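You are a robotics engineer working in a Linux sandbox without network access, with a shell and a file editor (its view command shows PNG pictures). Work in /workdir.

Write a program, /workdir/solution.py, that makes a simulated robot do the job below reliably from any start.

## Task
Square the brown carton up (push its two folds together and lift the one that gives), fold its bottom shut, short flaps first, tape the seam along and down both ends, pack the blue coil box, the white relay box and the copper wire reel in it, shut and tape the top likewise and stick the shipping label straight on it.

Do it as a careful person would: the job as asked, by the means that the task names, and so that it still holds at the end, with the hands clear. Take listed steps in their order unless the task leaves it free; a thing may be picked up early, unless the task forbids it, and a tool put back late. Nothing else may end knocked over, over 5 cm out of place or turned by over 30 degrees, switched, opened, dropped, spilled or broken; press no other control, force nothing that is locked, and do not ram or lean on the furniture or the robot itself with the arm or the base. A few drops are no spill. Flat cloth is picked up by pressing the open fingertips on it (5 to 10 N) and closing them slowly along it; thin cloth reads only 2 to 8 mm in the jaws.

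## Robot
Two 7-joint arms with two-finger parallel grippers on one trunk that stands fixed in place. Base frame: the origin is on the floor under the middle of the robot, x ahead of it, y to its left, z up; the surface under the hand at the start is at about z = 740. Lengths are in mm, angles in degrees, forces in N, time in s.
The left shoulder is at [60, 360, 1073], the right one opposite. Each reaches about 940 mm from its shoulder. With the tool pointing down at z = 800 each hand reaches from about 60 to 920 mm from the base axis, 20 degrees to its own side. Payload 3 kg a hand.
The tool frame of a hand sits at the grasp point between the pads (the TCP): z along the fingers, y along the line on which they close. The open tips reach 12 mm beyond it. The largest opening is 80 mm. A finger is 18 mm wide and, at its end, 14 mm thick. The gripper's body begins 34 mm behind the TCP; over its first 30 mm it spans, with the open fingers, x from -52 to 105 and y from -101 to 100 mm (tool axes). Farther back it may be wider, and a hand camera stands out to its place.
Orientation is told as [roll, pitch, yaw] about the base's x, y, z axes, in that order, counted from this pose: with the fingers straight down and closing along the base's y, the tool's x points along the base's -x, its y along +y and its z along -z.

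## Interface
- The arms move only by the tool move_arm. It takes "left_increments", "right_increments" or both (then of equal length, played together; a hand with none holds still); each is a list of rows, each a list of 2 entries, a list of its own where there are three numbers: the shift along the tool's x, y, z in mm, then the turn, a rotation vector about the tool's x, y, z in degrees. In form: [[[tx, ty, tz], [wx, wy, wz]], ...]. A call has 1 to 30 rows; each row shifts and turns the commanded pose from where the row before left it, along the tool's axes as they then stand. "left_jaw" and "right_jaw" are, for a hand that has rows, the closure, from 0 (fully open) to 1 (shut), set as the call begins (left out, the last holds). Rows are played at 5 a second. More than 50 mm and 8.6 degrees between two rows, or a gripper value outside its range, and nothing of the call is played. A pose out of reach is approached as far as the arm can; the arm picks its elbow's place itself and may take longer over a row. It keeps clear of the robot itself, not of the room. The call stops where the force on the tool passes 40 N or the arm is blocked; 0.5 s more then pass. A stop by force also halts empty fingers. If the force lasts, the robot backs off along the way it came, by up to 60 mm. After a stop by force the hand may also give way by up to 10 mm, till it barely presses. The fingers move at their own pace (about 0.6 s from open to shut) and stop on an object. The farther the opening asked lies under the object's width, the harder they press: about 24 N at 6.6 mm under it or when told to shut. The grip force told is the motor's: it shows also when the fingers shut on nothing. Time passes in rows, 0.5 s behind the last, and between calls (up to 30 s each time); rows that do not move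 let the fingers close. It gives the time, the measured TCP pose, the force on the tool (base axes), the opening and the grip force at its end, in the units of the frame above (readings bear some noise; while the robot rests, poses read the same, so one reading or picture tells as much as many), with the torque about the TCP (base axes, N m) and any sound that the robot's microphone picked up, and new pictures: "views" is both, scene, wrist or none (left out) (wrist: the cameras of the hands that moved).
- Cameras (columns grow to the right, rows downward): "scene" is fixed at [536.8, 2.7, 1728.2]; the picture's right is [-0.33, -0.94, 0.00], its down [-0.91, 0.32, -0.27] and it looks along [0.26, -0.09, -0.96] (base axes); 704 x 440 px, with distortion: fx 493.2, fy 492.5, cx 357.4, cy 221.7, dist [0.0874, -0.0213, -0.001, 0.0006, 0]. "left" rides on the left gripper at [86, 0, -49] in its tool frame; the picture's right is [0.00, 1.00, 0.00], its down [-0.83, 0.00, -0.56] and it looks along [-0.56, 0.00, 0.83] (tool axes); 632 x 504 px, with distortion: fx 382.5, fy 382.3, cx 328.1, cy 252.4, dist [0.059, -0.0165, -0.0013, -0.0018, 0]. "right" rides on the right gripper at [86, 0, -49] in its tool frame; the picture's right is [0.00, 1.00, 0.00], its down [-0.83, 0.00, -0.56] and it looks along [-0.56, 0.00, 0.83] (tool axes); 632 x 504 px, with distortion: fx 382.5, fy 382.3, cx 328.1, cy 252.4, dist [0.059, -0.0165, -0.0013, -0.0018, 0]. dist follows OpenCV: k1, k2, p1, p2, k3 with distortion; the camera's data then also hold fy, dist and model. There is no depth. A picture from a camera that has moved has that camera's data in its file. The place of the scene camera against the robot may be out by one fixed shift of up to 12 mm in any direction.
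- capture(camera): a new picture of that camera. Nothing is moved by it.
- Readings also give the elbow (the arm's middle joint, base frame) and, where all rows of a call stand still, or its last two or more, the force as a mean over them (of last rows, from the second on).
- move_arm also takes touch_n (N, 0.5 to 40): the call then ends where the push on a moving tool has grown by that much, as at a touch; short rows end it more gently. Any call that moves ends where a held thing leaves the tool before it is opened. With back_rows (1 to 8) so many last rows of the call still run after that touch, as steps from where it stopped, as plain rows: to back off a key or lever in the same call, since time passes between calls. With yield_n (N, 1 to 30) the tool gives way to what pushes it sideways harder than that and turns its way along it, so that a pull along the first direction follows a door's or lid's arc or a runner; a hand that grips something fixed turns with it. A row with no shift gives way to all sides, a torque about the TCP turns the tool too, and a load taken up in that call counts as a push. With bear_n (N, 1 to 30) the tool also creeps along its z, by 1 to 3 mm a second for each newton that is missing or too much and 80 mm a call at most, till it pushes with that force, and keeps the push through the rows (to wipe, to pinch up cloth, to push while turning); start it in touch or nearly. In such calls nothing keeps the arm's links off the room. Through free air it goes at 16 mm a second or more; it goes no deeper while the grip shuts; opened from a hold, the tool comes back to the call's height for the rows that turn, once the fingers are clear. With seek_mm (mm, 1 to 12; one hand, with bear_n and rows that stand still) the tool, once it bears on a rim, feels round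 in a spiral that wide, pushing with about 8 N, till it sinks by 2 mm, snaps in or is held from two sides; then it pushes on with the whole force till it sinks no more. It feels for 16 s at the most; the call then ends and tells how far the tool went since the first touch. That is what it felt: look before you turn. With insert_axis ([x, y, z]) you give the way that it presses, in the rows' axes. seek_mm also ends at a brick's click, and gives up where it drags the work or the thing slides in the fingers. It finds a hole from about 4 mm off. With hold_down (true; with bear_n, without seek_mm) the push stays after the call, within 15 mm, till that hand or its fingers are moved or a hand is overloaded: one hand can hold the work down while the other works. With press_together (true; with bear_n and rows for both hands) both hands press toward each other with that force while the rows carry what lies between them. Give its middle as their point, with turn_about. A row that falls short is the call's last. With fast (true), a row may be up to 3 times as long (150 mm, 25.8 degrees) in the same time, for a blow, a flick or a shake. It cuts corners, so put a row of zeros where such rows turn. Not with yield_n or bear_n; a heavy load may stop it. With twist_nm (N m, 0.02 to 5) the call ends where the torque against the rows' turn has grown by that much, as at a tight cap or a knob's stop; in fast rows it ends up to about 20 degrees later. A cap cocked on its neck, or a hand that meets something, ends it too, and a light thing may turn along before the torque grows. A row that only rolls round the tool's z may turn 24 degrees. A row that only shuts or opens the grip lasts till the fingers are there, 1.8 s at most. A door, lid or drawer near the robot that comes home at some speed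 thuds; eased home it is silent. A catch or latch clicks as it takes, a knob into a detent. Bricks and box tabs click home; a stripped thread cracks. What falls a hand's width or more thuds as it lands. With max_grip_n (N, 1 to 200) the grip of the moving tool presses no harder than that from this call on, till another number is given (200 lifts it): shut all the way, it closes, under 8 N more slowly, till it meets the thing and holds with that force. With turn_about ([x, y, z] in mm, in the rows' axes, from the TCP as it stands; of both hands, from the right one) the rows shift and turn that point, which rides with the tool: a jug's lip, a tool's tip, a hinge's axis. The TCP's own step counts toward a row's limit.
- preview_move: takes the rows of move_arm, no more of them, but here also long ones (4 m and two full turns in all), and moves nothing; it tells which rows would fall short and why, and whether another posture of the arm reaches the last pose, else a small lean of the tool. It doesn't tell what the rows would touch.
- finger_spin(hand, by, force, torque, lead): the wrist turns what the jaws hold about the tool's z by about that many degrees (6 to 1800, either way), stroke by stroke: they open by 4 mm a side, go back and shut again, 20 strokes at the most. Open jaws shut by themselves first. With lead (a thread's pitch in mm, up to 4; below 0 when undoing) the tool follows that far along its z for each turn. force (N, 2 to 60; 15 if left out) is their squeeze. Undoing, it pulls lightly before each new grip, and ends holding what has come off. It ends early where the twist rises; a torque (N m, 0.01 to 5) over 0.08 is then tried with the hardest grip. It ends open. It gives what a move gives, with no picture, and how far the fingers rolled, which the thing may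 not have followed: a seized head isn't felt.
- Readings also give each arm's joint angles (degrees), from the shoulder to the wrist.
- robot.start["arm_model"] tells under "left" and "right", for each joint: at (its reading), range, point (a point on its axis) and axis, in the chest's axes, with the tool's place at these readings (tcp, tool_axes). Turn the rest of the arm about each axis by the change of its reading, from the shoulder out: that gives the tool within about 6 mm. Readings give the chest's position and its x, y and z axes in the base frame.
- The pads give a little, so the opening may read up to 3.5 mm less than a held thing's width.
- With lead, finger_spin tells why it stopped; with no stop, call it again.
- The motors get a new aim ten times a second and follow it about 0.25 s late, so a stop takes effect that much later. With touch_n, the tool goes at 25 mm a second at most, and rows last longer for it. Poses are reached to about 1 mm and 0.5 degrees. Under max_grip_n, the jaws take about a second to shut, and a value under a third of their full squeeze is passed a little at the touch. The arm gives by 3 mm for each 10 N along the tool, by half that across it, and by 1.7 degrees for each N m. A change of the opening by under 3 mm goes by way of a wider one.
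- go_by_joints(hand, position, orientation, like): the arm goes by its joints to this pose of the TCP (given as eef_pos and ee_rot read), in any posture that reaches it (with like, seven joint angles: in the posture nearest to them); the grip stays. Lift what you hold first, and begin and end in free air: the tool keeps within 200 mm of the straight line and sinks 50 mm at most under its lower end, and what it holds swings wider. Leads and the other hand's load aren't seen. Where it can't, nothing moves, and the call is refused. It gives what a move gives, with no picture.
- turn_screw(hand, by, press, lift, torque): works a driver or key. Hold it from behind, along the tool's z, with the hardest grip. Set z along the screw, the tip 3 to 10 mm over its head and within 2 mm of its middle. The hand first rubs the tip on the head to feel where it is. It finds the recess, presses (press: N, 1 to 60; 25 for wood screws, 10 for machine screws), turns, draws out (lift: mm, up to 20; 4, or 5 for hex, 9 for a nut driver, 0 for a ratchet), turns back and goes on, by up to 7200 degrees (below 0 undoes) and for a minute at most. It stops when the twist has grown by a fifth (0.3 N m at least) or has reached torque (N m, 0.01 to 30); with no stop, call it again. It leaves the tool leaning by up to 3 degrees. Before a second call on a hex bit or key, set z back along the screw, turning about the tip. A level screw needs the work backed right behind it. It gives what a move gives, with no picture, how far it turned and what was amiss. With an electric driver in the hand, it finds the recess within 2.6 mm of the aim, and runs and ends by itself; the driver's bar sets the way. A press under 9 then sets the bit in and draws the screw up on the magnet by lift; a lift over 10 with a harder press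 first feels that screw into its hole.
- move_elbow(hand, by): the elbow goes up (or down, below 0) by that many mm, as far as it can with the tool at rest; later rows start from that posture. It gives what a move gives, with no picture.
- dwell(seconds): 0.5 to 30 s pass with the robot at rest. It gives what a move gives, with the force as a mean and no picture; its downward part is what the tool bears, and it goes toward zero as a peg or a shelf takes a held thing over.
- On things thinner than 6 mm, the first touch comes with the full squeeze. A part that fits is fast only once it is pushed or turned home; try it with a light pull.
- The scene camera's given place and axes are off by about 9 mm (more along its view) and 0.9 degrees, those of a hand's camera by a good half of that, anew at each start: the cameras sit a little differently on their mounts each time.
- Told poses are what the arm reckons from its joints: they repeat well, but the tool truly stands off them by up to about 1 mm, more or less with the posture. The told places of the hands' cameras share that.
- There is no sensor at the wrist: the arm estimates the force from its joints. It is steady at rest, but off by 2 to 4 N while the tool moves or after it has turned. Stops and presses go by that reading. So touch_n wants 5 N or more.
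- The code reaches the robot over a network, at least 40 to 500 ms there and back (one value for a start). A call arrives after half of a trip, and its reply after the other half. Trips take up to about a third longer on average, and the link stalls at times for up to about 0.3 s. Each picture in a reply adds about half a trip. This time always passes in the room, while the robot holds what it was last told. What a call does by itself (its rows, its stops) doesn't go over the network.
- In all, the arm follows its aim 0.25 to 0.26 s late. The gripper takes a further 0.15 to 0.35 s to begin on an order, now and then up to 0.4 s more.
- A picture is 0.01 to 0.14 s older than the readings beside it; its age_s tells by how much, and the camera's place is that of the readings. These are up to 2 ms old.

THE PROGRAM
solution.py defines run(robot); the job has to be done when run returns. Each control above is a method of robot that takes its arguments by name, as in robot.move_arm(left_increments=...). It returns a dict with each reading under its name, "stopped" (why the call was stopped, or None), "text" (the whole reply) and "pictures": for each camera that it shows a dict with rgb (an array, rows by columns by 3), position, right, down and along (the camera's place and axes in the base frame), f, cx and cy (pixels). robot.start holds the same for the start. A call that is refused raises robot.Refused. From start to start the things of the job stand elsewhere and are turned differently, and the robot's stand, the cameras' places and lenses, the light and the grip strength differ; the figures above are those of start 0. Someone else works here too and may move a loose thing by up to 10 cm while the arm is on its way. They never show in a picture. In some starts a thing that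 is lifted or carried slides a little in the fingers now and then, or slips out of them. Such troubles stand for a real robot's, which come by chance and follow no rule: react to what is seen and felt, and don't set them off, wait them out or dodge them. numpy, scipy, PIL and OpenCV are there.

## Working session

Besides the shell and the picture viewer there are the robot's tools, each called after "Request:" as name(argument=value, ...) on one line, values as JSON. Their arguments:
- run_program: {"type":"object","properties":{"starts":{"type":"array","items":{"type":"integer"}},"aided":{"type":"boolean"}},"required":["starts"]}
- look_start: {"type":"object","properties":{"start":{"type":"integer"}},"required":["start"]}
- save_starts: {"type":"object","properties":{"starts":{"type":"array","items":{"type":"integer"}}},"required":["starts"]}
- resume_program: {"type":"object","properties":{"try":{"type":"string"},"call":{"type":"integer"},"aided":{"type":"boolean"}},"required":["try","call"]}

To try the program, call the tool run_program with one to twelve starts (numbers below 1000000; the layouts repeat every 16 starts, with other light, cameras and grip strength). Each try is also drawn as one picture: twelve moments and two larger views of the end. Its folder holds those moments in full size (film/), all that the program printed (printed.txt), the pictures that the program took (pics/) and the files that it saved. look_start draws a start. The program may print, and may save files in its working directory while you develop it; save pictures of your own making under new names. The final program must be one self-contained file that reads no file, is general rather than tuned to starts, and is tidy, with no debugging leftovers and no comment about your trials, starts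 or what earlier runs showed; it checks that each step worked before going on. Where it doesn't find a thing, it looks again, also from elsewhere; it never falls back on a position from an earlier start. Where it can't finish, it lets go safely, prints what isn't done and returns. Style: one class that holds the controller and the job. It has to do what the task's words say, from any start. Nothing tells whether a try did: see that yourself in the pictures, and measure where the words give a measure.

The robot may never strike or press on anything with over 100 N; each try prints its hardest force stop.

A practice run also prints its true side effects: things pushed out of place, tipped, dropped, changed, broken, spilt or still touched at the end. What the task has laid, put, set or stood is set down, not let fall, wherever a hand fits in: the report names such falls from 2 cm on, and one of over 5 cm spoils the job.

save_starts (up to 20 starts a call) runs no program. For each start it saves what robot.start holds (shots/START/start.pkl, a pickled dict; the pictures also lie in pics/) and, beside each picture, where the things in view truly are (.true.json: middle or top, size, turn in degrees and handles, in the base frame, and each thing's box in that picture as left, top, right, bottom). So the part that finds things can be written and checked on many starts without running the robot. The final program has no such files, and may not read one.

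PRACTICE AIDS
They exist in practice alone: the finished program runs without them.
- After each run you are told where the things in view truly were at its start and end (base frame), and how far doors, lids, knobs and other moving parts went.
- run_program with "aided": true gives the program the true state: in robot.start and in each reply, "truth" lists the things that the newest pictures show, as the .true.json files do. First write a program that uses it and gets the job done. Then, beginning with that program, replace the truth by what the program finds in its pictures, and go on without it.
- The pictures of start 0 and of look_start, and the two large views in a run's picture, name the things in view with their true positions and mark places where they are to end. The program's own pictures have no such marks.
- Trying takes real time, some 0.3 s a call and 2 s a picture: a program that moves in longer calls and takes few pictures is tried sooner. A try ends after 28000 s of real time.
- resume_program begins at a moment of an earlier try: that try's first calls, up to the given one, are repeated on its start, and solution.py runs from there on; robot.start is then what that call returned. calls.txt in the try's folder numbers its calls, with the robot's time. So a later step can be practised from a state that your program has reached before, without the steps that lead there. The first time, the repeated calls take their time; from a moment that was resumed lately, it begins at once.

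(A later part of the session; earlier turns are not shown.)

```bash
cd /workdir && sed -n 331,610p src/5_job.py; cat src/9_tail.py; cat harness.py; cat build.sh
```

```text
        self.travel(right=[shifted(at(first, 24), 70 * Z), at(first, 24)], jaws={"right": 40})
        self.move(right=[at(angle, -2 * (angle < 50)) for angle in (*np.arange(first, 88, 11), 92, 96)],
                  step=12, rest=2)
        if self.force("right")[2] < 4:
            raise RuntimeError("the right flap isn't under the fingers")
        self.carton[[NEAR, FAR, RIGHT]] = 90

    def astride_seam(self, angle, gap=0.0, up=0.0):
        """The left hand at the left flap's near end; once that is shut, on both long flaps."""
        hinge, w = self.hinges()[LEFT]
        s = axes(self.carton[2])[0]
        if angle < 0:
            point = hinge + w * (CARD * cos(angle) - FLAP * sin(angle) - 2) + Z * (FLAP * cos(angle) - 18)
        else:
            point = hinge + w * (CARD * cos(angle) - 58 * sin(angle)) + Z * (58 * cos(angle) + CARD * sin(angle))
        return at_tip(point + w * (gap - 22) - s * 85 + Z * up, leaning(-s, 45), x=9)

    def shut(self):
        """Fold the short flaps, then the long ones, and leave the left hand holding them down."""
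        if self.carton_now()[4:].min() > 25:
            self.fold_right_flap()
        else:
            self.open_out()
            self.unwind("left")
            self.fold_short_flaps()
            s, w = axes(self.carton[2])
            hold = at_tip(self.hinges()[LEFT][0] - 35 * w, frame(0.1 * s - 0.05 * w - Z, w))
            self.move(left=[shifted(hold, 85 * Z), shifted(hold, 50 * Z)], jaws={"left": 80})
            self.move(left=shifted(hold, -20 * Z), step=12)
            self.fold_right_flap()
            self.move(left=[shifted(hold, 15 * Z), shifted(hold, 70 * Z + 20 * w),
                            shifted(hold, 100 * Z + 60 * w - 60 * s)], views="both")
            self.find_carton()
        first = min(self.carton[LEFT], 80)
        self.travel(left=[self.astride_seam(first, 18, 70), self.astride_seam(first, 18, max(first / 4, 0))],
                    jaws={"left": 44})
        self.move(left=[*(self.astride_seam(angle) for angle in (*np.arange(first, 88, 11), 92, 98)),
                        self.astride_seam(98, 0, -5)], step=12, rest=2)
        self.move(right=[shifted(self.aim["right"], 50 * Z - 30 * axes(self.carton[2])[1]),
                         self.lookout("right")], views="both")
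        self.carton[LEFT] = 90
        if self.find_carton()[4:].min() < 70:
            raise RuntimeError("the flaps aren't shut")

    # ------------------------------------------------------------ taping

    def top(self):
        """The middle of the shut carton's upper face."""
        return vec(*self.carton[:2], MIDDLE[self.stance] + LONG_WALL + CARD / 2)

    def beyond_far_end(self):
        """Two poses that lead the gun, nose down, from the right to above the carton's far end."""
        above = [rolling(self.top(), self.carton[2], 138, 20, 90, pitch, 0) for pitch in (80, 88)]
        return [shifted(above[0], -150 * axes(self.carton[2])[1]), above[1]]

    def take_gun(self):
        def grasp(place):
            return on_table(place, 28.6), leaning(-axes(place[2])[0], 0)

        self.travel(right=(vec(560, -500, 1050), TOOL_DOWN))
        self.unwind("right")
        self.pick(GUN, "right", grasp, 60, 22.5)
        self.gun_home = self.gun_home or (self.places[GUN], self.aim["right"])
        self.rise("right", height=970)
        self.move(right=self.beyond_far_end(), step=30, degrees=6, views="wrist")

    def put_gun_back(self):
        """Take the gun back over the carton, the way that it came, and lay it where it was."""
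        place, pose = self.gun_home
        if self.aim["right"][1][2, 2] > -0.5:
            middle = shifted(rolling(self.top(), self.carton[2], 0, 100, 0, 70, 0), -90 * axes(self.carton[2])[1])
            self.move(right=[shifted(self.aim["right"], 40 * Z), middle, self.beyond_far_end()[0],
                             within_reach("right", shifted(pose, 230 * Z))], step=35, degrees=7)
        self.set_down("right", pose, 150)
        self.places[GUN], self.gun_home = place, None

    def roll_tape(self):
        """Run the gun up the far end, along the seam and down the near end, and cut the tape."""
        top, yaw, far, near = self.top(), self.carton[2], LONG + CARD, -LONG - CARD
        s, w = axes(yaw)
        offset, droop = self.gun_seat()
        snug = self.opening("right")

        def at(*point):
            position, rotation = rolling(top, yaw, *point)
            return position - rotation @ droop.T @ offset, rotation @ droop.T

        def roll(*points):
            """Returns the torque with which the gun then twists in the jaws."""
            self.move(right=[at(*point) for point in points], step=8, degrees=4, rest=3)
            return vec(*self.readings["right_wrist_torque"]) @ w

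        self.call("move_elbow", hand="right", by=150)
        self.move(right=[at(138, 0, 90, 88, 0), at(126, -44, 90, 88, 0)], step=20)
        for press in (9, 11, 13, 16):
            if roll((far, -44, 90, 88, press)) < -0.7 or "rip" in self.heard or self.opening("right") > snug + 1.2:
                break
        roll((far, -3, 90, 88, press + 1))
        roll(*((far, 0, slope, 76 + slope / 9, 9) for slope in (70, 45, 20, 0)),
             (105, 0, 0, 75, 11), (60, 0, 0, 70, 11), (0, 0, 0, 65, 10))
        if "rip" not in self.heard:
            raise RuntimeError("the tape doesn't run off the roll")
        pin = outside_flap(top - CARD * Z + SHORT * w - 20 * s, w, 90, 22, 32)
        self.move(left=[shifted(self.aim["left"], 37 * Z - 10 * s),
                        shifted(self.aim["left"], 52 * Z + 110 * w - 20 * s), shifted(pin, 40 * Z)],
                  jaws={"left": 40})
        self.move(left=shifted(pin, -7 * Z), step=10)
        roll((-50, 0, 0, 55, 9), (-105, 0, 0, 46, 9))
        twist = roll(*((near, 0, -slope, 45 - slope / 18, 7) for slope in (0, 20, 40, 60, 75, 90)))
        while twist < 0.05 and near > -130:  # the roller still hangs on the corner
            near -= 4
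            twist = roll((near, -2, -90, 40, 7))
        for press in (19, 23, 27):
            if roll((near, -8, -90, 38, press - 7), (near, -16, -90, 36, press)) > 0.55:
                break
        roll((near, -38, -90, 36, press))
        for pitch in (40, 44, 48, 52):
            roll((near, -38, -90, pitch, press - 3))
            if "snap" in self.heard:
                break
        self.move(right=[at(-135, -45, -90, pitch, 0), at(-170, -40, -90, pitch, 0),
                         shifted(at(-168, 60, -90, 50, 0), -50 * w)], step=20)
        self.move(left=[shifted(pin, 50 * Z + 30 * w), self.lookout("left")])

    def taped(self):
        """Whether tape is seen along the whole seam and down both ends."""
        if self.carton_now()[4:].min() < 75:
            return False
        top, (s, w), end = self.top(), axes(self.carton[2]), LONG + CARD
        if self.tape_cover(top - 102 * s, s, 204, Z) < 0.9:
            return False
        self.travel(looking(top - 250 * s + 40 * w + 90 * Z, top - end * s - 20 * Z),
                    looking(top + 220 * s - 90 * w + 90 * Z, top + end * s - 20 * Z), views="wrist")
        tails = [self.tape_cover(top + side * end * s - 10 * Z, -Z, 28, side * s) for side in (1, -1)]
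        self.rise(*HANDS, height=1050)
        return min(tails) > 0.8

    def seal(self):
        """Shut the flaps on top and tape them, unless that is seen to be done."""
        if self.taped():
            return
        self.shut()
        self.take_gun()
        self.roll_tape()
        self.put_gun_back()
        if not self.taped():
            raise RuntimeError("the tape doesn't cover the seam and both ends")

    # ------------------------------------------------------------ packing and labelling

    def pack(self, name):
        """Set one good on the carton's floor, with the hand turned so that it fits in."""
        self.open_out()
        self.park("right")
        thing = THINGS[name]
        if name not in self.places:
            self.find(name)
        self.arrange([name], placed(disc(90, 0), self.carton))
        grasp = self.packing_grasps(name, self.places[name])[0]
        self.pick(name, "left", lambda place: self.grasp_pose(name, place, grasp), grasp.opening, thing.size[1])
        lean, shift, _, (along, across, height), roll = thing.pack
        s, w = axes(self.carton[2])
        pose = at_tip(on_table(self.carton, height) + s * along + w * across, turn(w, -roll) @ leaning(-w, lean))
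        above = shifted(pose, (190 - height) * Z)
        self.rise("left", height=above[0][2])
        self.travel(left=[above, shifted(pose, 30 * Z)], step=35)
        self.move(left=pose, step=6, touch=14)
        self.grip("left", thing.size[1] + (22 if roll else 10))
        del self.held["left"], self.places[name]
        self.move(left=[shifted(pose, 20 * Z - 0.3 * roll * s), shifted(above, -roll * s)], step=20, views="both")
        lid = 0.7 * plate(*thing.size[:2], 0) + (thing.size[2] + 5) * Z
        middle = on_table(self.carton) + s * along + w * (across - shift)
        score, _ = self.search(lambda place: [("not card", [placed(lid, place)])], "any", middle[:2], 18,
                               [self.carton[2] + 90], [self.pictures["left"]], 3.0)
        if score < 0.5:
            raise RuntimeError(f"the {name} isn't seen in the carton")

    def pinching(self, place, back=0.0, up=0.0):
        """The left jaws above and below the label's free end."""
        ahead, left = axes(place[2])
        return at_tip(on_table(place, 74.6 + up) - ahead * (36 + back), frame(ahead - Z, left))

    def take_label(self):
        """Pinch the label's free end and peel it off upward."""
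        def room(shift):
            poses = [self.pinching(self.places[LABEL], back, up) for back, up in ((0, 0), (45, 0), (45, 60))]
            return clearance(hand_points(poses, 44), [self.carton_solid(self.carton + np.pad(shift, (0, 6)))])

        state = self.carton_now()
        w = axes(state[2])[1][:2]
        shift = next((-k * w for k in range(0, 100, 15) if room(-k * w) > 12), -100 * w)
        if shift.any():
            self.drag_carton(state[:3], state[:3] + vec(*shift, 0), self.top()[2] - TABLE)
            self.carton[:2] += shift
            self.view_carton()
        place = self.places[LABEL]
        ahead = axes(place[2])[0]
        self.travel(left=looking(on_table(place, 260) - 190 * ahead, on_table(place, 75)), views="wrist")
        self.look_again(LABEL, "left")
        place = self.places[LABEL]
        self.travel(left=[self.pinching(place, 45, 80), self.pinching(place, 45)], jaws={"left": 44})
        self.move(left=self.pinching(place), step=12)
        self.grip("left", 0)
        self.held["left"] = SimpleNamespace(name=LABEL, width=0)
        self.move(left=self.pinching(place, 0, 130), step=10, views="both")

    def stick_label(self):
        """Lay the label on the left flap, free end first, pin it, let go and dab it down."""
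        if "left" not in self.held:
            self.take_label()
        s, w = axes(self.carton[2])
        line = self.top() + 38 * w

        def laying(angle, up, back=0.0):
            return at_tip(line + s * (45 - 82 * cos(angle) - back) + Z * (82 * sin(angle) + up), frame(s - Z, w))

        def dabbing(along, up):
            return at_tip(line + s * along + Z * up, leaning(s, 20), x=9)

        self.travel(left=[laying(53, 50), laying(53, 8)], step=30)
        self.move(left=[laying(53, -2), laying(45, -2), laying(35, -2), laying(25, -2), laying(15, -1),
                        laying(9, 0)], step=8, views="both")
        self.travel(right=[dabbing(85, 110), dabbing(85, 20)], jaws={"right": 16})
        self.move(right=[dabbing(34, 12), dabbing(34, -4)], step=8, rest=1)
        self.move(left=laying(9, 6), jaws={"left": 14}, rest=4)
        del self.held["left"]
        self.move(left=[laying(9, 6, 15), laying(9, 6, 40)], step=6)
        self.move(left=shifted(laying(9, 90, 60), 130 * w))
        for along in (5, -20, -45):
            self.move(right=[dabbing(along + 25, 15), dabbing(along, 15), dabbing(along, -4)], step=10, rest=1)
        self.move(right=[dabbing(-45, 30), dabbing(-45, 110)])
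        if not self.labelled():
            raise RuntimeError("the label isn't seen straight on the top")

    def labelled(self):
        """Whether the whole label is seen on the carton's top, in line with the seam."""
        state = self.carton_now()
        pictures = list(self.pictures.values())

        def model(place):
            return [placed(plate(100, 64, self.top()[2] - TABLE), place)]

        score, place = self.search(lambda place: [("light", model(place))], "any", state[:2], 60,
                                   state[2] + np.arange(-20, 21, 5), pictures, 3.0)
        place, share, _ = self.refine(model, "not card", place, vec(10, 10, 6), pictures, (10, 5, 2))
        return score > 0.5 and share > 0.5 and abs(place[2] - state[2]) < 8

    # ------------------------------------------------------------ the job

    def steps(self):
        return [("find the things", self.survey),
                ("make room", self.make_room),
                ("square the carton up", self.square_up),
                ("stand it up", self.stand_up),
                ("shut and tape the bottom", self.seal),
                ("turn it over", self.turn_over),
                *((f"pack the {name}", lambda name=name: self.pack(name)) for name in GOODS),
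                ("shut and tape the top", self.seal),
                ("stick the label on", self.stick_label)]

    def attempt(self, title, step):
        for _ in range(5):
            try:
                step()
                return True
            except RuntimeError as trouble:
                print(f"Trying to {title}: {trouble}")
                self.let_go()
        return False

    def run(self):
        steps = self.steps()
        while steps and self.attempt(*steps[0]):
            steps.pop(0)
        self.attempt("take the hands away", lambda: self.park(*HANDS))
        print("Not done: " + "; ".join(title for title, _ in steps) if steps else "The job is done.")


def run(robot):
    CartonPacker(robot).run()


# ======== development harness ========
import os as _os, pickle as _pk, time as _tm, builtins as _bi, traceback as _tb
np.set_printoptions(precision=1,suppress=True,linewidth=250)
_log=open('log.txt','w')
def print(*a): _bi.print(*a,file=_log,flush=True)
_TN={GUN:'red tape gun'}
class Dev(CartonPacker):
    truth={}; n=0; fresh=[]
    def call(s,control,**k):
        t=_tm.process_time(); r=super().call(control,**k); s.n+=1
        for x in r.get('truth') or []: s.truth[x['name']]=x
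        s.fresh=r.get('truth') or s.fresh
        if r.get('pictures'):
            _os.makedirs('rec',exist_ok=True)
            _pk.dump(dict(readings={a:b for a,b in s.readings.items() if a not in('pictures',)},truth=s.fresh,state=s.dump(),
                pictures={c:{**p,'rgb':cv2.imencode('.png',np.uint8(p['rgb'])[:,:,::-1])[1]} for c,p in r['pictures'].items()}),open('rec/%03d.pkl'%s.n,'wb'))
        return r
    def dump(s): return {a:b for a,b in vars(s).items() if a not in('robot','pictures','readings')}
    def where(s): return '>'.join(f.name for f in _tb.extract_stack()[:-2] if f.filename.endswith('solution.py') and f.name not in('run','attempt','<lambda>','<module>','move','travel','spot_carton','find_carton','refine','search','carton_now'))
    def move(s,left=None,right=None,**k):
        try: return super().move(left,right,**k)
        finally:
            o=''
            for h,p in(('left',left),('right',right)):
                if p is None: continue
                g=p if isinstance(p,tuple) else p[-1]; P,R=s.pose(h); q=np.array(s.readings[h+'_joint angles'])
                lim=np.minimum(q-[-164,-99,-164,6,-164,-33,-209],[164,99,164,174,164,179,119]-q)
                o+=' %s%s e%.1f F%s w%.1f'%(h[0],P.round().astype(int),np.linalg.norm(P-g[0]),s.force(h).round().astype(int),s.opening(h))+(' LIM%d=%d'%(lim.argmin()+1,q[lim.argmin()]) if lim.min()<8 else '')
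                if h=='right' and 'right' in s.held: o+=' T%.2f el%d'%(vec(*s.readings['right_wrist_torque'])@R[:,2],s.readings['right_elbow'][2])
            print('%3d %5.1f %s%s %s %s%s'%(s.n,s.readings['time_s'],s.where(),o,s.heard[:60],'PIC' if k.get('views') else '',' STOP '+s.readings['stopped'][:100] if s.readings['stopped'] else ''))
            if k.get('views') and s.held: s.inhand()
    def inhand(s):
        for h,t in s.held.items():
            for x in s.fresh:
                if x['name']==_TN.get(t.name,t.name): P,R=s.pose(h); print('      !inhand',t.name,R.T@(vec(*x['centre'])-P),R.T@(vec(*x['handles'][0])-P) if x.get('handles') else '')
    def true_place(s,n):
        t=next((x for x in s.fresh if x['name']==_TN.get(n,n)),None)
        if not t: return None
        if n==GUN: return vec(*(vec(*t['handles'][0])+57*axes(t['yaw'])[0])[:2],t['yaw']) if 'handles' in t else None
        return vec(*t['centre'][:2],t['yaw']+90*(n==LABEL))
    def spot(s,n,pics,near=None,span=125):
        r=super().spot(n,pics,near,span)
        if 'calibrate' not in s.where():
            t=s.true_place(n); e=None
            if r and t is not None: e=r.place-t; e[2]=wrap(e[2],0,THINGS[n].period)
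            print('      spot',n,[p.camera for p in pics],r and '%s sc%.2f sh%.2f'%(r.place,r.score,r.share),'err',e, '' if r else t)
        return r
    def spot_carton(s,pics,guess,span=125,swing=15):
        r=super().spot_carton(pics,guess,span,swing)
        if 'calibrate' not in s.where():
            T={x['name'][13:]:x for x in s.fresh if x['name'].startswith('brown carton')}; e=''
            if '' in T:
                c=vec(*T['']['centre'])
                if s.stance=='lying': e=r.place[:3]-vec(*c[:2],T['']['yaw']+90)
                else:
                    f=carton_plates(r.place,s.stance)[[1,3]].mean(1); d=f-c; d=d[np.linalg.norm(d,axis=1).argmin()]
                    e=vec(*d,wrap(r.place[2]-T['']['yaw'],0,90))
            print('      carton',s.stance,''.join(p.camera[0] for p in pics),r.place.round().astype(int),'sc%.2f sh%.2f'%(r.score,r.share),'err',e,' '.join(''.join(w[0] for w in n.split())+'=%d'%t['now'] for n,t in sorted(T.items()) if 'now' in t and ('wall' not in n or n=='left wall')))
        return r
    def calibrate(s,pics):
        super().calibrate(pics); print('      mounts',s.mounts)
    def tape_cover(s,*a):
        r=super().tape_cover(*a); print('      !tape %.2f'%r); return r
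    def refine(s,m,f,*a):
        r=super().refine(m,f,*a)
        if len(a[0])!=8 and s.where().split('>')[-1] in('gun_seat','labelled'): print('      !fit',r[0],'%.2f'%r[1])
        return r
    def search(s,*a):
        r=super().search(*a)
        if s.where().split('>')[-1] in('pack','labelled') and a[1]=='any': print('      !search %.2f'%r[0],r[1])
        return r
    def choose_site(s):
        r=super().choose_site(); p,sp=s.opening_room(r); print('      site',r,'room %.0f spare %.0f'%(clearance(p,s.obstacles(*GOODS)),sp),'table',s.table,'clutter',len(s.clutter)); return r
    def attempt(s,title,step):
        titles=[t for t,_ in s.steps()]; k=titles.index(title) if title in titles else -1
        if 0<=k<FIRST: return True
        if k>LAST: return False
        print('== %d %s call %d t %.1f cpu %.0f'%(k,title,s.n,s.readings['time_s'],_tm.process_time()))
        _pk.dump(s.dump(),open('cp%d.pkl'%k,'wb'))
        if not(ONCE and k>=3): return super().attempt(title,step)
        try: step(); return True
        except RuntimeError as e:
            print('FAILED',title,e)
            for c in('scene',*HANDS): s.call('capture',camera=c)
            raise SystemExit
def run(robot):
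    j=Dev(robot)
    if RESUME: vars(j).update(_pk.load(open('/workdir/runs/%s/cp%d.pkl'%(RESUME,FIRST),'rb')))
    try: j.run()
    except Exception: print(_tb.format_exc()); raise
#!/bin/bash
# build.sh final | [EXP=file] build.sh LAST [RUN FIRST]
cd /workdir; cat src/*.py > solution.py
if [ "$1" != final ]; then echo "LAST=${1:-99}; RESUME='$2'; FIRST=${3:-0}; ONCE=${ONCE:-0}" >> solution.py; cat harness.py >> solution.py; [ -n "$EXP" ] && cat $EXP >> solution.py; fi
python3 -m py_compile solution.py; [ -n "$2" ] && grep "^== $3 " runs/$2/log.txt; true
```

```bash
cd /workdir && cat src/2_motion.py >/dev/null; cat src/3_vision.py
```

```text
    # ------------------------------------------------------------ pictures

    def develop(self, camera, shot):
        """An undistorted picture as warmth, redness and brightness against the table's grey."""
        lens = np.array([[shot["f"], 0, shot["cx"]], [0, shot.get("fy", shot["f"]), shot["cy"]],
                         [0, 0, 1]])
        height, width = np.shape(shot["rgb"])[:2]
        maps = cv2.initUndistortRectifyMap(lens, vec(*shot.get("dist", [0] * 5)), None, lens,
                                           (width, height), cv2.CV_32FC1)
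        rgb = cv2.remap(np.float32(shot["rgb"]), *maps, cv2.INTER_LINEAR)
        red, green, blue = cv2.split(np.log(cv2.GaussianBlur(rgb, (0, 0), 0.6) + 10))
        seen = np.uint8((maps[0] > 2) & (maps[0] < width - 3) & (maps[1] > 2) & (maps[1] < height - 3))
        picture = SimpleNamespace(
            camera=camera, lens=lens, seen=seen, eye=vec(*shot["position"]),
            axes=np.array([shot["right"], shot["down"], shot["along"]], float),
            colours=cv2.merge([red - blue, red - green, green]))
        self.hide_robot(picture)
        if camera not in self.grey:
            bench = block((600, 900), (-450, 300), (TABLE,), 10)
            colours, visible = self.sample(picture, bench[None])
            colours = colours[visible & (abs(colours[..., 0] + 0.05) < 0.25)]
            self.grey[camera] = np.median(colours[colours[:, 2] > np.percentile(colours[:, 2], 25)], axis=0)
        picture.colours -= self.grey[camera]
        return picture

    def hide_robot(self, picture):
        """Mark what the robot's own hands and arms cover as unseen."""
        ball = np.array([unit(vec(*v)) for v in product((-1, 0, 1), repeat=3) if any(v)])
        for hand in HANDS:
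            position, rotation = self.pose(hand)
            parts = [position + part @ rotation.T for part in hand_parts(self.opening(hand))]
            if hand == picture.camera:
                parts = parts[:4]
            else:
                joints = [position - 120 * rotation[:, 2], position - 220 * rotation[:, 2],
                          vec(*self.readings[hand + "_elbow"])]
                parts += [np.vstack([a + radius * ball, b + radius * ball])
                          for a, b, radius in zip(joints, joints[1:], (60, 105))]
            for part in parts:
                pixels, depth = self.project(picture, part)
                if (depth > 15).sum() > 2:
                    hull = cv2.convexHull(np.int32(pixels[depth > 15]))
                    cv2.fillConvexPoly(picture.seen, hull, 0)
                    cv2.polylines(picture.seen, [hull], True, 0, 30 if hand == picture.camera else 10)

    def camera_pose(self, picture, mount=None):
        """The camera's place and axes, with the error of its mount taken out."""
        mount = self.mounts[picture.camera] if mount is None else mount
        return (picture.eye + mount[:3] @ picture.axes,
                cv2.Rodrigues(np.radians(mount[3:]))[0] @ picture.axes)

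    def project(self, picture, points, mount=None):
        eye, view = self.camera_pose(picture, mount)
        rays = (points - eye) @ (picture.lens @ view).T
        return rays[..., :2] / np.maximum(rays[..., 2:], 1), rays[..., 2]

    def sample(self, picture, points, blur=0.0):
        """The colours at a grid of points, and whether each of them is in sight."""
        pixels = np.float32(self.project(picture, points)[0])
        colours = cv2.GaussianBlur(picture.colours, (0, 0), blur) if blur > 0.6 else picture.colours
        return (cv2.remap(colours, pixels, None, cv2.INTER_LINEAR),
                cv2.remap(picture.seen, pixels, None, cv2.INTER_NEAREST) > 0)

    def top_view(self, picture, middle, half, cell):
        """The picture on a level grid round a point: its tones, and which cells are seen."""
        scale = picture.lens[0, 0] / np.linalg.norm(middle - picture.eye)
        colours, seen = self.sample(picture, level_grid(middle, half, cell), 0.45 * cell * scale)
        warmth, redness, brightness = cv2.split(colours)
        plain = ramp(abs(warmth), 0.4, 0.2)
        brightness -= np.clip(np.percentile(np.append(brightness[seen & (plain > 0.9)], 0), 62), -0.6, 0.3)

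        def kernel(size):
            return cv2.getStructuringElement(cv2.MORPH_ELLIPSE, (int(size / cell) | 1,) * 2)

        blank = cv2.morphologyEx(brightness, cv2.MORPH_CLOSE, kernel(16))
        raised = blank - cv2.morphologyEx(blank, cv2.MORPH_OPEN, kernel(56))
        dark = plain * ramp(brightness, -0.3, -0.55)
        light = plain * ramp(blank, -0.45, -0.2)
        tones = {"card": ramp(warmth, 0.15, 0.4), "red": ramp(redness, 0.55, 0.8),
                 "blue": ramp(warmth, -0.2, -0.5), "dark": dark, "light": light,
                 "white": light * ramp(raised, 0.02, 0.12), "any": np.ones_like(dark),
                 "table": plain * ramp(blank, -0.7, -0.45) * ramp(raised, 0.2, 0.06),
                 "print": plain * ramp(cv2.blur(blank - brightness, (5, 5)), 0.03, 0.12)}
        tones.update({"not " + name: 1 - tone for name, tone in tones.items()})
        return tones, np.float32(seen)

    def search(self, zones, margin, middle, span, yaws, pictures, cell, taken=()):
        """The place near the middle where a painted shape best fits the pictures, and its score.

        `zones(place)` gives the shape as a list of (tone, convex parts). It can't stand
        within the obstacles that are `taken`.
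        """
        corners = np.vstack([part for _, parts in zones(vec(*middle, 0)) for part in parts])
        level = vec(*middle, np.median(corners[:, 2]))
        radius = int((np.linalg.norm(corners - level, axis=1).max() * 1.15 + 14) / cell)
        shifts = np.int32(np.broadcast_to(span, 2) / cell)
        views = [self.top_view(picture, level, shifts + radius, cell) for picture in pictures]
        free = distances(level_grid(vec(*middle, TABLE), shifts, cell), taken) > 12
        best = (-1.0, None)
        for yaw in yaws:
            shape = zones(vec(*middle, yaw))
            names = [margin] + [tone for tone, _ in shape]
            match, sight = np.zeros((2, len(names), *(2 * shifts + 1)), np.float32)
            for picture, (tones, seen) in zip(pictures, views):
                eye = self.camera_pose(picture)[0]
                canvas = np.zeros((2 * radius + 1,) * 2, np.uint8)
                for index, (_, parts) in enumerate(shape, 2):
                    for part in parts:
                        flat = eye + (part - eye) * (eye[2] - level[2]) / (eye[2] - part[:, 2:])
                        hull = np.int32(((flat - level)[:, 1::-1] / cell + radius) * 16)
                        cv2.fillConvexPoly(canvas, cv2.convexHull(hull), index, shift=4)
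                distance = cv2.distanceTransform(np.uint8(canvas == 0), cv2.DIST_L2, 3)
                canvas[(distance > 0) & (distance * cell < 14)] = 1
                for index, name in enumerate(names):
                    zone = np.float32(canvas == index + 1)
                    zone /= max(zone.sum(), 1)
                    match[index] += cv2.matchTemplate(tones[name] * seen, zone, cv2.TM_CCORR)
                    sight[index] += cv2.matchTemplate(seen, zone, cv2.TM_CCORR)
            score = np.prod((match + 0.01) / (sight + 0.03), axis=0) * (sight.min(axis=0) > 0.45) * free
            peak = np.unravel_index(score.argmax(), score.shape)
            if score[peak] > best[0]:
                best = (float(score[peak]), vec(*(middle + (peak - shifts) * cell), yaw))
        return best

    def edges(self, picture, parts, feature, leeway):
        """Where the picture shows the outline of these convex parts, within a leeway in mm.

        Returns the number of outline points in sight and, for those found, how they mix
        two of the parts' corners, their pixels and their normals.
        """
        corners = np.vstack(list(parts))
        pixels, depth = self.project(picture, corners)
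        if depth.min() < 15:
            return 0, None
        outline, pairs, first = np.zeros_like(picture.seen), [], 0
        for part in parts:
            own = np.float32(pixels[first:first + len(part)])
            hull = cv2.convexHull(own, returnPoints=False)[:, 0]
            cv2.fillConvexPoly(outline, np.int32(own[hull] * 16), 1, shift=4)
            pairs += zip(hull + first, np.roll(hull, -1) + first)
            first += len(part)
        pairs = np.array(pairs)
        sides = pixels[pairs[:, 1]] - pixels[pairs[:, 0]]
        lengths = np.linalg.norm(sides, axis=1)
        counts = np.clip(lengths / 6 + 0.8, 0, 80).astype(int)
        if not counts.any():
            return 0, None
        share = np.concatenate([(np.arange(n) + 0.5) / n for n in counts if n])[:, None]
        pairs, along = np.repeat(pairs, counts, 0), np.repeat(sides / (lengths[:, None] + 1e-9), counts, 0)
        normals = along[:, ::-1] * (1, -1)
        spots, depth = self.project(picture, corners[pairs[:, 0]] * (1 - share) + corners[pairs[:, 1]] * share)
        width = max(2.0, leeway * picture.lens[0, 0] / np.median(depth))
        offsets = np.arange(-int(width) - 3, int(width) + 3.1, 0.5)
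        lines = np.float32(spots[:, None] + normals[:, None] * offsets[:, None])
        beyond = cv2.remap(outline, lines, None, cv2.INTER_NEAREST)[:, (offsets > 2) & (offsets < 6)]
        usable = cv2.remap(picture.seen, lines, None, cv2.INTER_NEAREST).all(axis=1) & ~beyond.any(axis=1)
        weights, low, high, least = FEATURES[feature]
        profile = sum(cv2.remap(picture.colours, np.float32(lines + k * along[:, None]), None,
                                cv2.INTER_LINEAR) for k in (-1.5, 0, 1.5)) @ vec(*weights) / 3
        profile = cv2.GaussianBlur(np.clip(profile, low, high), (7, 1), 1.5)
        fall, offsets = profile[:, :-6] - profile[:, 6:], offsets[3:-3]
        peak = (fall * np.exp(-0.5 * (offsets / width) ** 2))[:, 3:-3].argmax(axis=1) + 3
        window = peak[:, None] + np.arange(-3, 4)
        near = np.take_along_axis(fall, window, axis=1)
        found = usable & (near[:, 3] > least)
        near = np.maximum(near - near[:, 3:4] / 2, 0) + 1e-9
        spots = spots + normals * ((near * offsets[window]).sum(axis=1) / near.sum(axis=1))[:, None]
        return usable.sum(), (pairs[found], share[found], spots[found], normals[found])

    def misfit(self, picture, parts, found, mount=None):
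        """How many pixels the parts' outline lies off the edges found."""
        pairs, share, spots, normals = found
        corners = np.vstack(list(parts))
        points = corners[pairs[:, 0]] * (1 - share) + corners[pairs[:, 1]] * share
        return ((self.project(picture, points, mount)[0] - spots) * normals).sum(axis=1)

    def refine(self, model, feature, guess, spread, pictures, leeways=(6, 3)):
        """Fit a model's outline to the pictures.

        Returns its parameters, the share of its outline that fits, and the edges found.
        """
        state, share, finds = guess, 0.0, []
        for leeway in leeways:
            looks = [(picture, *self.edges(picture, model(state), feature, leeway)) for picture in pictures]
            finds = [(picture, found) for picture, _, found in looks if found and len(found[0])]
            if not finds:
                return guess, 0.0, []

            def residuals(state):
                parts = model(state)
                return np.concatenate([self.misfit(picture, parts, found) for picture, found in finds])

            state = solve(residuals, state, guess, spread, 0.5 + leeway / 5)
            share = (abs(residuals(state)) < 2.5).sum() / (sum(count for _, count, _ in looks) + 5)
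        return state, share, finds

    # ------------------------------------------------------------ finding things

    def spot(self, name, pictures, near=None, span=125):
        """A thing's place and the edges that show it, near a place or anywhere; else None."""
        thing = THINGS[name]

        def zones(place):
            return [(tone, [placed(area, place)]) for tone, area in thing.zones]

        def model(place):
            return [placed(part, place) for part in thing.parts]

        yaws = np.arange(0, thing.period, 10)
        if near is None:
            score, place = self.search(zones, thing.round, vec(760, -120), (220, 660), yaws, pictures, 3.0,
                                       self.solids(*(other for other in self.places if other != name)))
        else:
            score, place = self.search(zones, thing.round, near[:2], span, yaws + near[2], pictures, 3.0)
        if score < 0.1:
            return None
        yaws = place[2] + (np.arange(-8, 9, 2) if thing.period > 1 else np.zeros(1))
        score, place = self.search(zones, thing.round, place[:2], 12, yaws, pictures, 1.5)
        spread = vec(10, 10, 6 if thing.period > 1 else 0.01)
        place, share, finds = self.refine(model, thing.feature, place, spread, pictures, (4, 2))
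        if score < 0.2 or share < 0.4:
            return None
        place[2] = wrap(place[2], 0, thing.period)
        return SimpleNamespace(place=place, model=model, finds=finds, score=score, share=share)

    def spot_carton(self, pictures, guess, span=125, swing=15):
        """The carton's state near a guess, in its present stance, and the edges that show it."""
        stance = self.stance

        def model(state):
            return carton_plates(state, stance)

        def zones(place):
            return [("card", model(vec(*place, *guess[3:])))]

        yaws = guess[2] + np.arange(-swing, swing + 1, 5)
        score, place = self.search(zones, "not card", guess[:2], span, yaws, pictures, 5.0)
        state = vec(*place, *guess[3:])
        if stance == "lying":
            spread = vec(15, 15, 5, 8, 0.1, 0.1, 0.1, 0.1)
            state = self.scan(state, [3], range(2, 136, 7), pictures)
        else:
            spread = vec(15, 15, 5, 3, 10, 10, 10, 10)
            state[:4] = self.refine(model, "card", state, spread, pictures, (10,))[0][:4]
            state = self.scan(state, (FAR, LEFT, NEAR, RIGHT), range(-75, 91, 15), pictures)
        state, share, finds = self.refine(model, "card", state, spread, pictures, (14, 7, 4))
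        return SimpleNamespace(place=state, model=model, finds=finds, score=score, share=share)

    def scan(self, state, indices, angles, pictures):
        """Set each of these angles of the carton so that it best covers the card in sight."""
        cards = [cv2.resize((ramp(picture.colours[..., 0], 0.15, 0.4) - 0.5) * picture.seen, None,
                            fx=1 / 3, fy=1 / 3, interpolation=cv2.INTER_AREA) for picture in pictures]

        def cover(index, angle):
            trial = state.copy()
            trial[index] = angle
            plates, total = carton_plates(trial, self.stance), 0.0
            for picture, card in zip(pictures, cards):
                pixels, depth = self.project(picture, plates)
                if depth.min() > 15:
                    outline = np.zeros(card.shape, np.uint8)
                    for plate_pixels in np.int32((pixels - 1) / 3 * 16):
                        cv2.fillConvexPoly(outline, cv2.convexHull(plate_pixels), 1, shift=4)
                    total += card[outline > 0].sum() * (3 * depth.mean() / picture.lens[0, 0]) ** 2
            return total - 14 * abs(angle - state[index])

        state = state.copy()
        for index in indices:
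            state[index] = max([state[index], *angles], key=lambda angle: cover(index, angle))
        return state

    def find_carton(self):
        """Update the carton's state from the newest pictures; if need be, search more widely."""
        sight = self.spot_carton(list(self.pictures.values()), self.carton)
        if sight.share < 0.7:
            for camera in ("scene", *HANDS):
                if camera not in self.pictures:
                    self.call("capture", camera=camera)
            shapes = ([(angle, 0, 0, 0, 0) for angle in (2, 25, 50, 78)] if self.stance == "lying" else
                      [(90, short, long, short, long) for short, long in
                       ((0, 0), (0, -60), (-60, -60), (65, -60), (65, 40), (90, 90))])
            for shape in (self.carton[3:], *shapes):
                other = self.spot_carton(list(self.pictures.values()), vec(*self.carton[:3], *shape), 200, 35)
                sight = max(sight, other, key=lambda sight: sight.share)
                if sight.share > 0.7:
                    break
        if sight.share < 0.55:
            raise RuntimeError(f"the carton isn't seen {self.stance}")
        self.carton = sight.place
        return self.carton

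    def view_carton(self, jaws=None):
        """Look at the carton from both sides and from above, with both hands off it."""
        self.travel(self.lookout("left"), self.lookout("right"), jaws=jaws, views="both")
        return self.find_carton()

    def carton_now(self):
        """The carton's state from the newest pictures if all cameras have just seen it, or a new view."""
        at_lookout = all(np.linalg.norm(self.aim[hand][0] - self.lookout(hand)[0]) < 10 for hand in HANDS)
        return self.find_carton() if at_lookout and len(self.pictures) == 3 else self.view_carton()

    def gun_seat(self):
        """How the gun has shifted and drooped in the right jaws, from that hand's newest picture."""
        position, rotation = self.pose("right")

        def model(state):
            spin = turn(Y, state[3]) @ turn(Z, state[4])
            return [position + (part @ spin.T + state[:3]) @ rotation.T for part in HELD_GUN]

        fits = [self.refine(model, "card", vec(along, 0, 0, 3, 0), vec(10, 1, 10, 6, 3),
                            [self.pictures["right"]], (9, 5, 2)) for along in (0, -9, -18)]
        (along, _, deeper, droop, _), share, _ = max(fits, key=lambda fit: fit[1])
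        if share < 0.45 or abs(along) > 9 or abs(deeper) > 8 or abs(droop) > 13:
            raise RuntimeError("the gun doesn't sit well in the jaws")
        return deeper * Z, turn(Y, droop)

    def tape_cover(self, start, along, length, normal):
        """The share of a line on the carton that the newest pictures show under tape."""
        across = np.arange(-60, 61, 4)
        grid = (start + np.arange(0, length, 4)[:, None, None] * along
                + across[:, None] * axes(self.carton[2])[1])
        taped, shown = np.zeros((2, len(grid)), bool)
        for picture in self.pictures.values():
            colours, seen = self.sample(picture, grid)
            bare, middle = seen & (abs(across) > 42), abs(across) < 5
            if bare.any() and unit(picture.eye - grid.mean(axis=(0, 1))) @ normal > 0.2:
                tape = seen & (colours[..., 0] > np.median(colours[bare, 0]) + 0.15)
                taped |= tape[:, middle].all(axis=1)
                shown |= seen[:, middle].all(axis=1)
        return taped.sum() / max(shown.sum(), 0.6 * len(grid))

    def find(self, name):
        """Find a thing anywhere on the table: from above, then from several sides."""
        hands = [hand for hand in HANDS if hand not in self.held and self.aim[hand][0][2] > 950]
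        if "scene" not in self.pictures or any(abs(self.aim[hand][0][1]) < 500 for hand in hands):
            self.park(*hands)
        sight = self.spot(name, [self.pictures["scene"]])
        for hand, y, heading in (("left", 200, 0), ("right", -480, 0), ("right", -200, 0),
                                 ("left", 320, -60), ("right", -560, 50)):
            if sight is None and hand in hands:
                self.travel(**{hand: (vec(560, y, 1060), leaning(-axes(heading)[0], 0))}, views="wrist")
                sight = self.spot(name, [self.pictures[hand]])
                self.park(hand)
        if sight is None:
            raise RuntimeError(f"the {name} isn't seen")
        self.places[name] = sight.place

    def survey(self):
        """Find everything, and calibrate all cameras on what they see in common."""
        self.park(*HANDS)
        scene = self.pictures["scene"]
        flat = vec(720, -150, 0, 2, 0, 0, 0, 0)
        self.carton = self.spot_carton([scene], flat, 300, 45).place
        if self.spot_carton([scene], self.carton, 30, 5).share < 0.5:
            raise RuntimeError("the flat carton isn't seen")
        self.carton[3] = flat[3]
        for name in (LABEL, GUN, *GOODS):
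            self.find(name)
        pictures = [scene]
        middle = np.clip(self.carton[1] - 75, -330, -130)
        for left, right in (((560, middle + 340, 0), (560, middle, 0)),
                            ((660, middle + 330, -75), (690, middle - 190, 75)),
                            ((560, middle + 480, -30), (620, middle + 100, -40))):
            self.travel(*[(vec(x, y, 1000), leaning(-axes(heading)[0], 0))
                          for x, y, heading in (left, right)], views="wrist")
            pictures += self.pictures.values()
        self.calibrate(pictures)
        self.map_table(pictures)

    def calibrate(self, pictures):
        """Solve for the errors of the camera mounts together with the places of all things."""
        for span in (45, 9):
            names, sights = ["carton", *THINGS], []
            for picture, (index, name) in product(pictures, enumerate(names)):
                sight = (self.spot(name, [picture], self.places[name], span) if index
                         else self.spot_carton([picture], self.carton, span, 0))
                if sight and sight.finds and sight.share > 0.5:
                    start = self.places[name] if index else self.carton
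                    period = THINGS[name].period if index else 360
                    flip = wrap(start[2], sight.place[2], period) - start[2]
                    sights.append((picture, index, sight, vec(*start[:2], start[2] + flip, *start[3:])))
            cameras = list(self.mounts)

            def residuals(x):
                mounts, shifts = dict(zip(cameras, x[:18].reshape(3, 6))), x[18:].reshape(-1, 3)
                return np.concatenate([
                    self.misfit(picture, sight.model(start + np.pad(shifts[index], (0, len(start) - 3))),
                                sight.finds[0][1], mounts[picture.camera])
                    for picture, index, sight, start in sights])

            spread = np.concatenate([[8, 8, 10, .6, .6, .6], [3, 3, 4, .35, .35, .35] * 2,
                                     *[[50, 50, 1e-3 if name == REEL else 10] for name in names]])
            x = np.concatenate([*self.mounts.values(), np.zeros(3 * len(names))])
            for noise in (20, 3, 0.8):
                x = solve(residuals, x, 0 * x, spread, noise)
            self.mounts = dict(zip(cameras, x[:18].reshape(3, 6)))
            self.carton[:3] += x[18:21]
            for name, shift in zip(THINGS, x[21:].reshape(-1, 3)):
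                self.places[name] = self.places[name] + shift

    def map_table(self, pictures):
        """Find the table's near and left edges, and what stands on it besides the job's things."""
        grid = level_grid(vec(740, -100, TABLE), (70, 190), 4.0)
        samples = [self.sample(picture, grid) for picture in pictures]
        brightness = np.array([np.where(seen, colours[..., 2], np.nan) for colours, seen in samples])

        def edge(strips):
            step = ramp(strips[..., 2:] - strips[..., :-2], 0.05, 0.2)
            return (np.nansum(step, axis=(0, 1)) / (np.isfinite(step).sum(axis=(0, 1)) + 40)).argmax() + 1

        near = edge(brightness[:, :55, 80:290].transpose(0, 2, 1))
        left = -1 - edge(brightness[:, near:, :260:-1])
        self.table = grid[near, 0, :2], grid[-1, left, :2]
        scene, (colours, seen) = pictures[0], samples[0]
        known = np.zeros_like(scene.seen)
        for part in (*carton_plates(self.carton, "lying"),
                     *(placed(solid, self.places[name]) for name in THINGS for solid in THINGS[name].solids)):
            cv2.fillConvexPoly(known, cv2.convexHull(np.int32(self.project(scene, part)[0])), 1)
        known = cv2.remap(known, np.float32(self.project(scene, grid)[0]), None, cv2.INTER_NEAREST)
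        odd = (seen & (cv2.dilate(known, np.ones((7, 7))) == 0)
               & ((abs(colours[..., 0]) > 0.35) | (colours[..., 2] < -0.75)))
        count, regions = cv2.connectedComponents(
            cv2.morphologyEx(np.uint8(odd[near + 2:, :left - 1]), cv2.MORPH_OPEN, np.ones((3, 3))))
        self.clutter = [prism(grid[near + 2:, :left - 1][regions == k] + 35 * Z) for k in range(1, count)]
```

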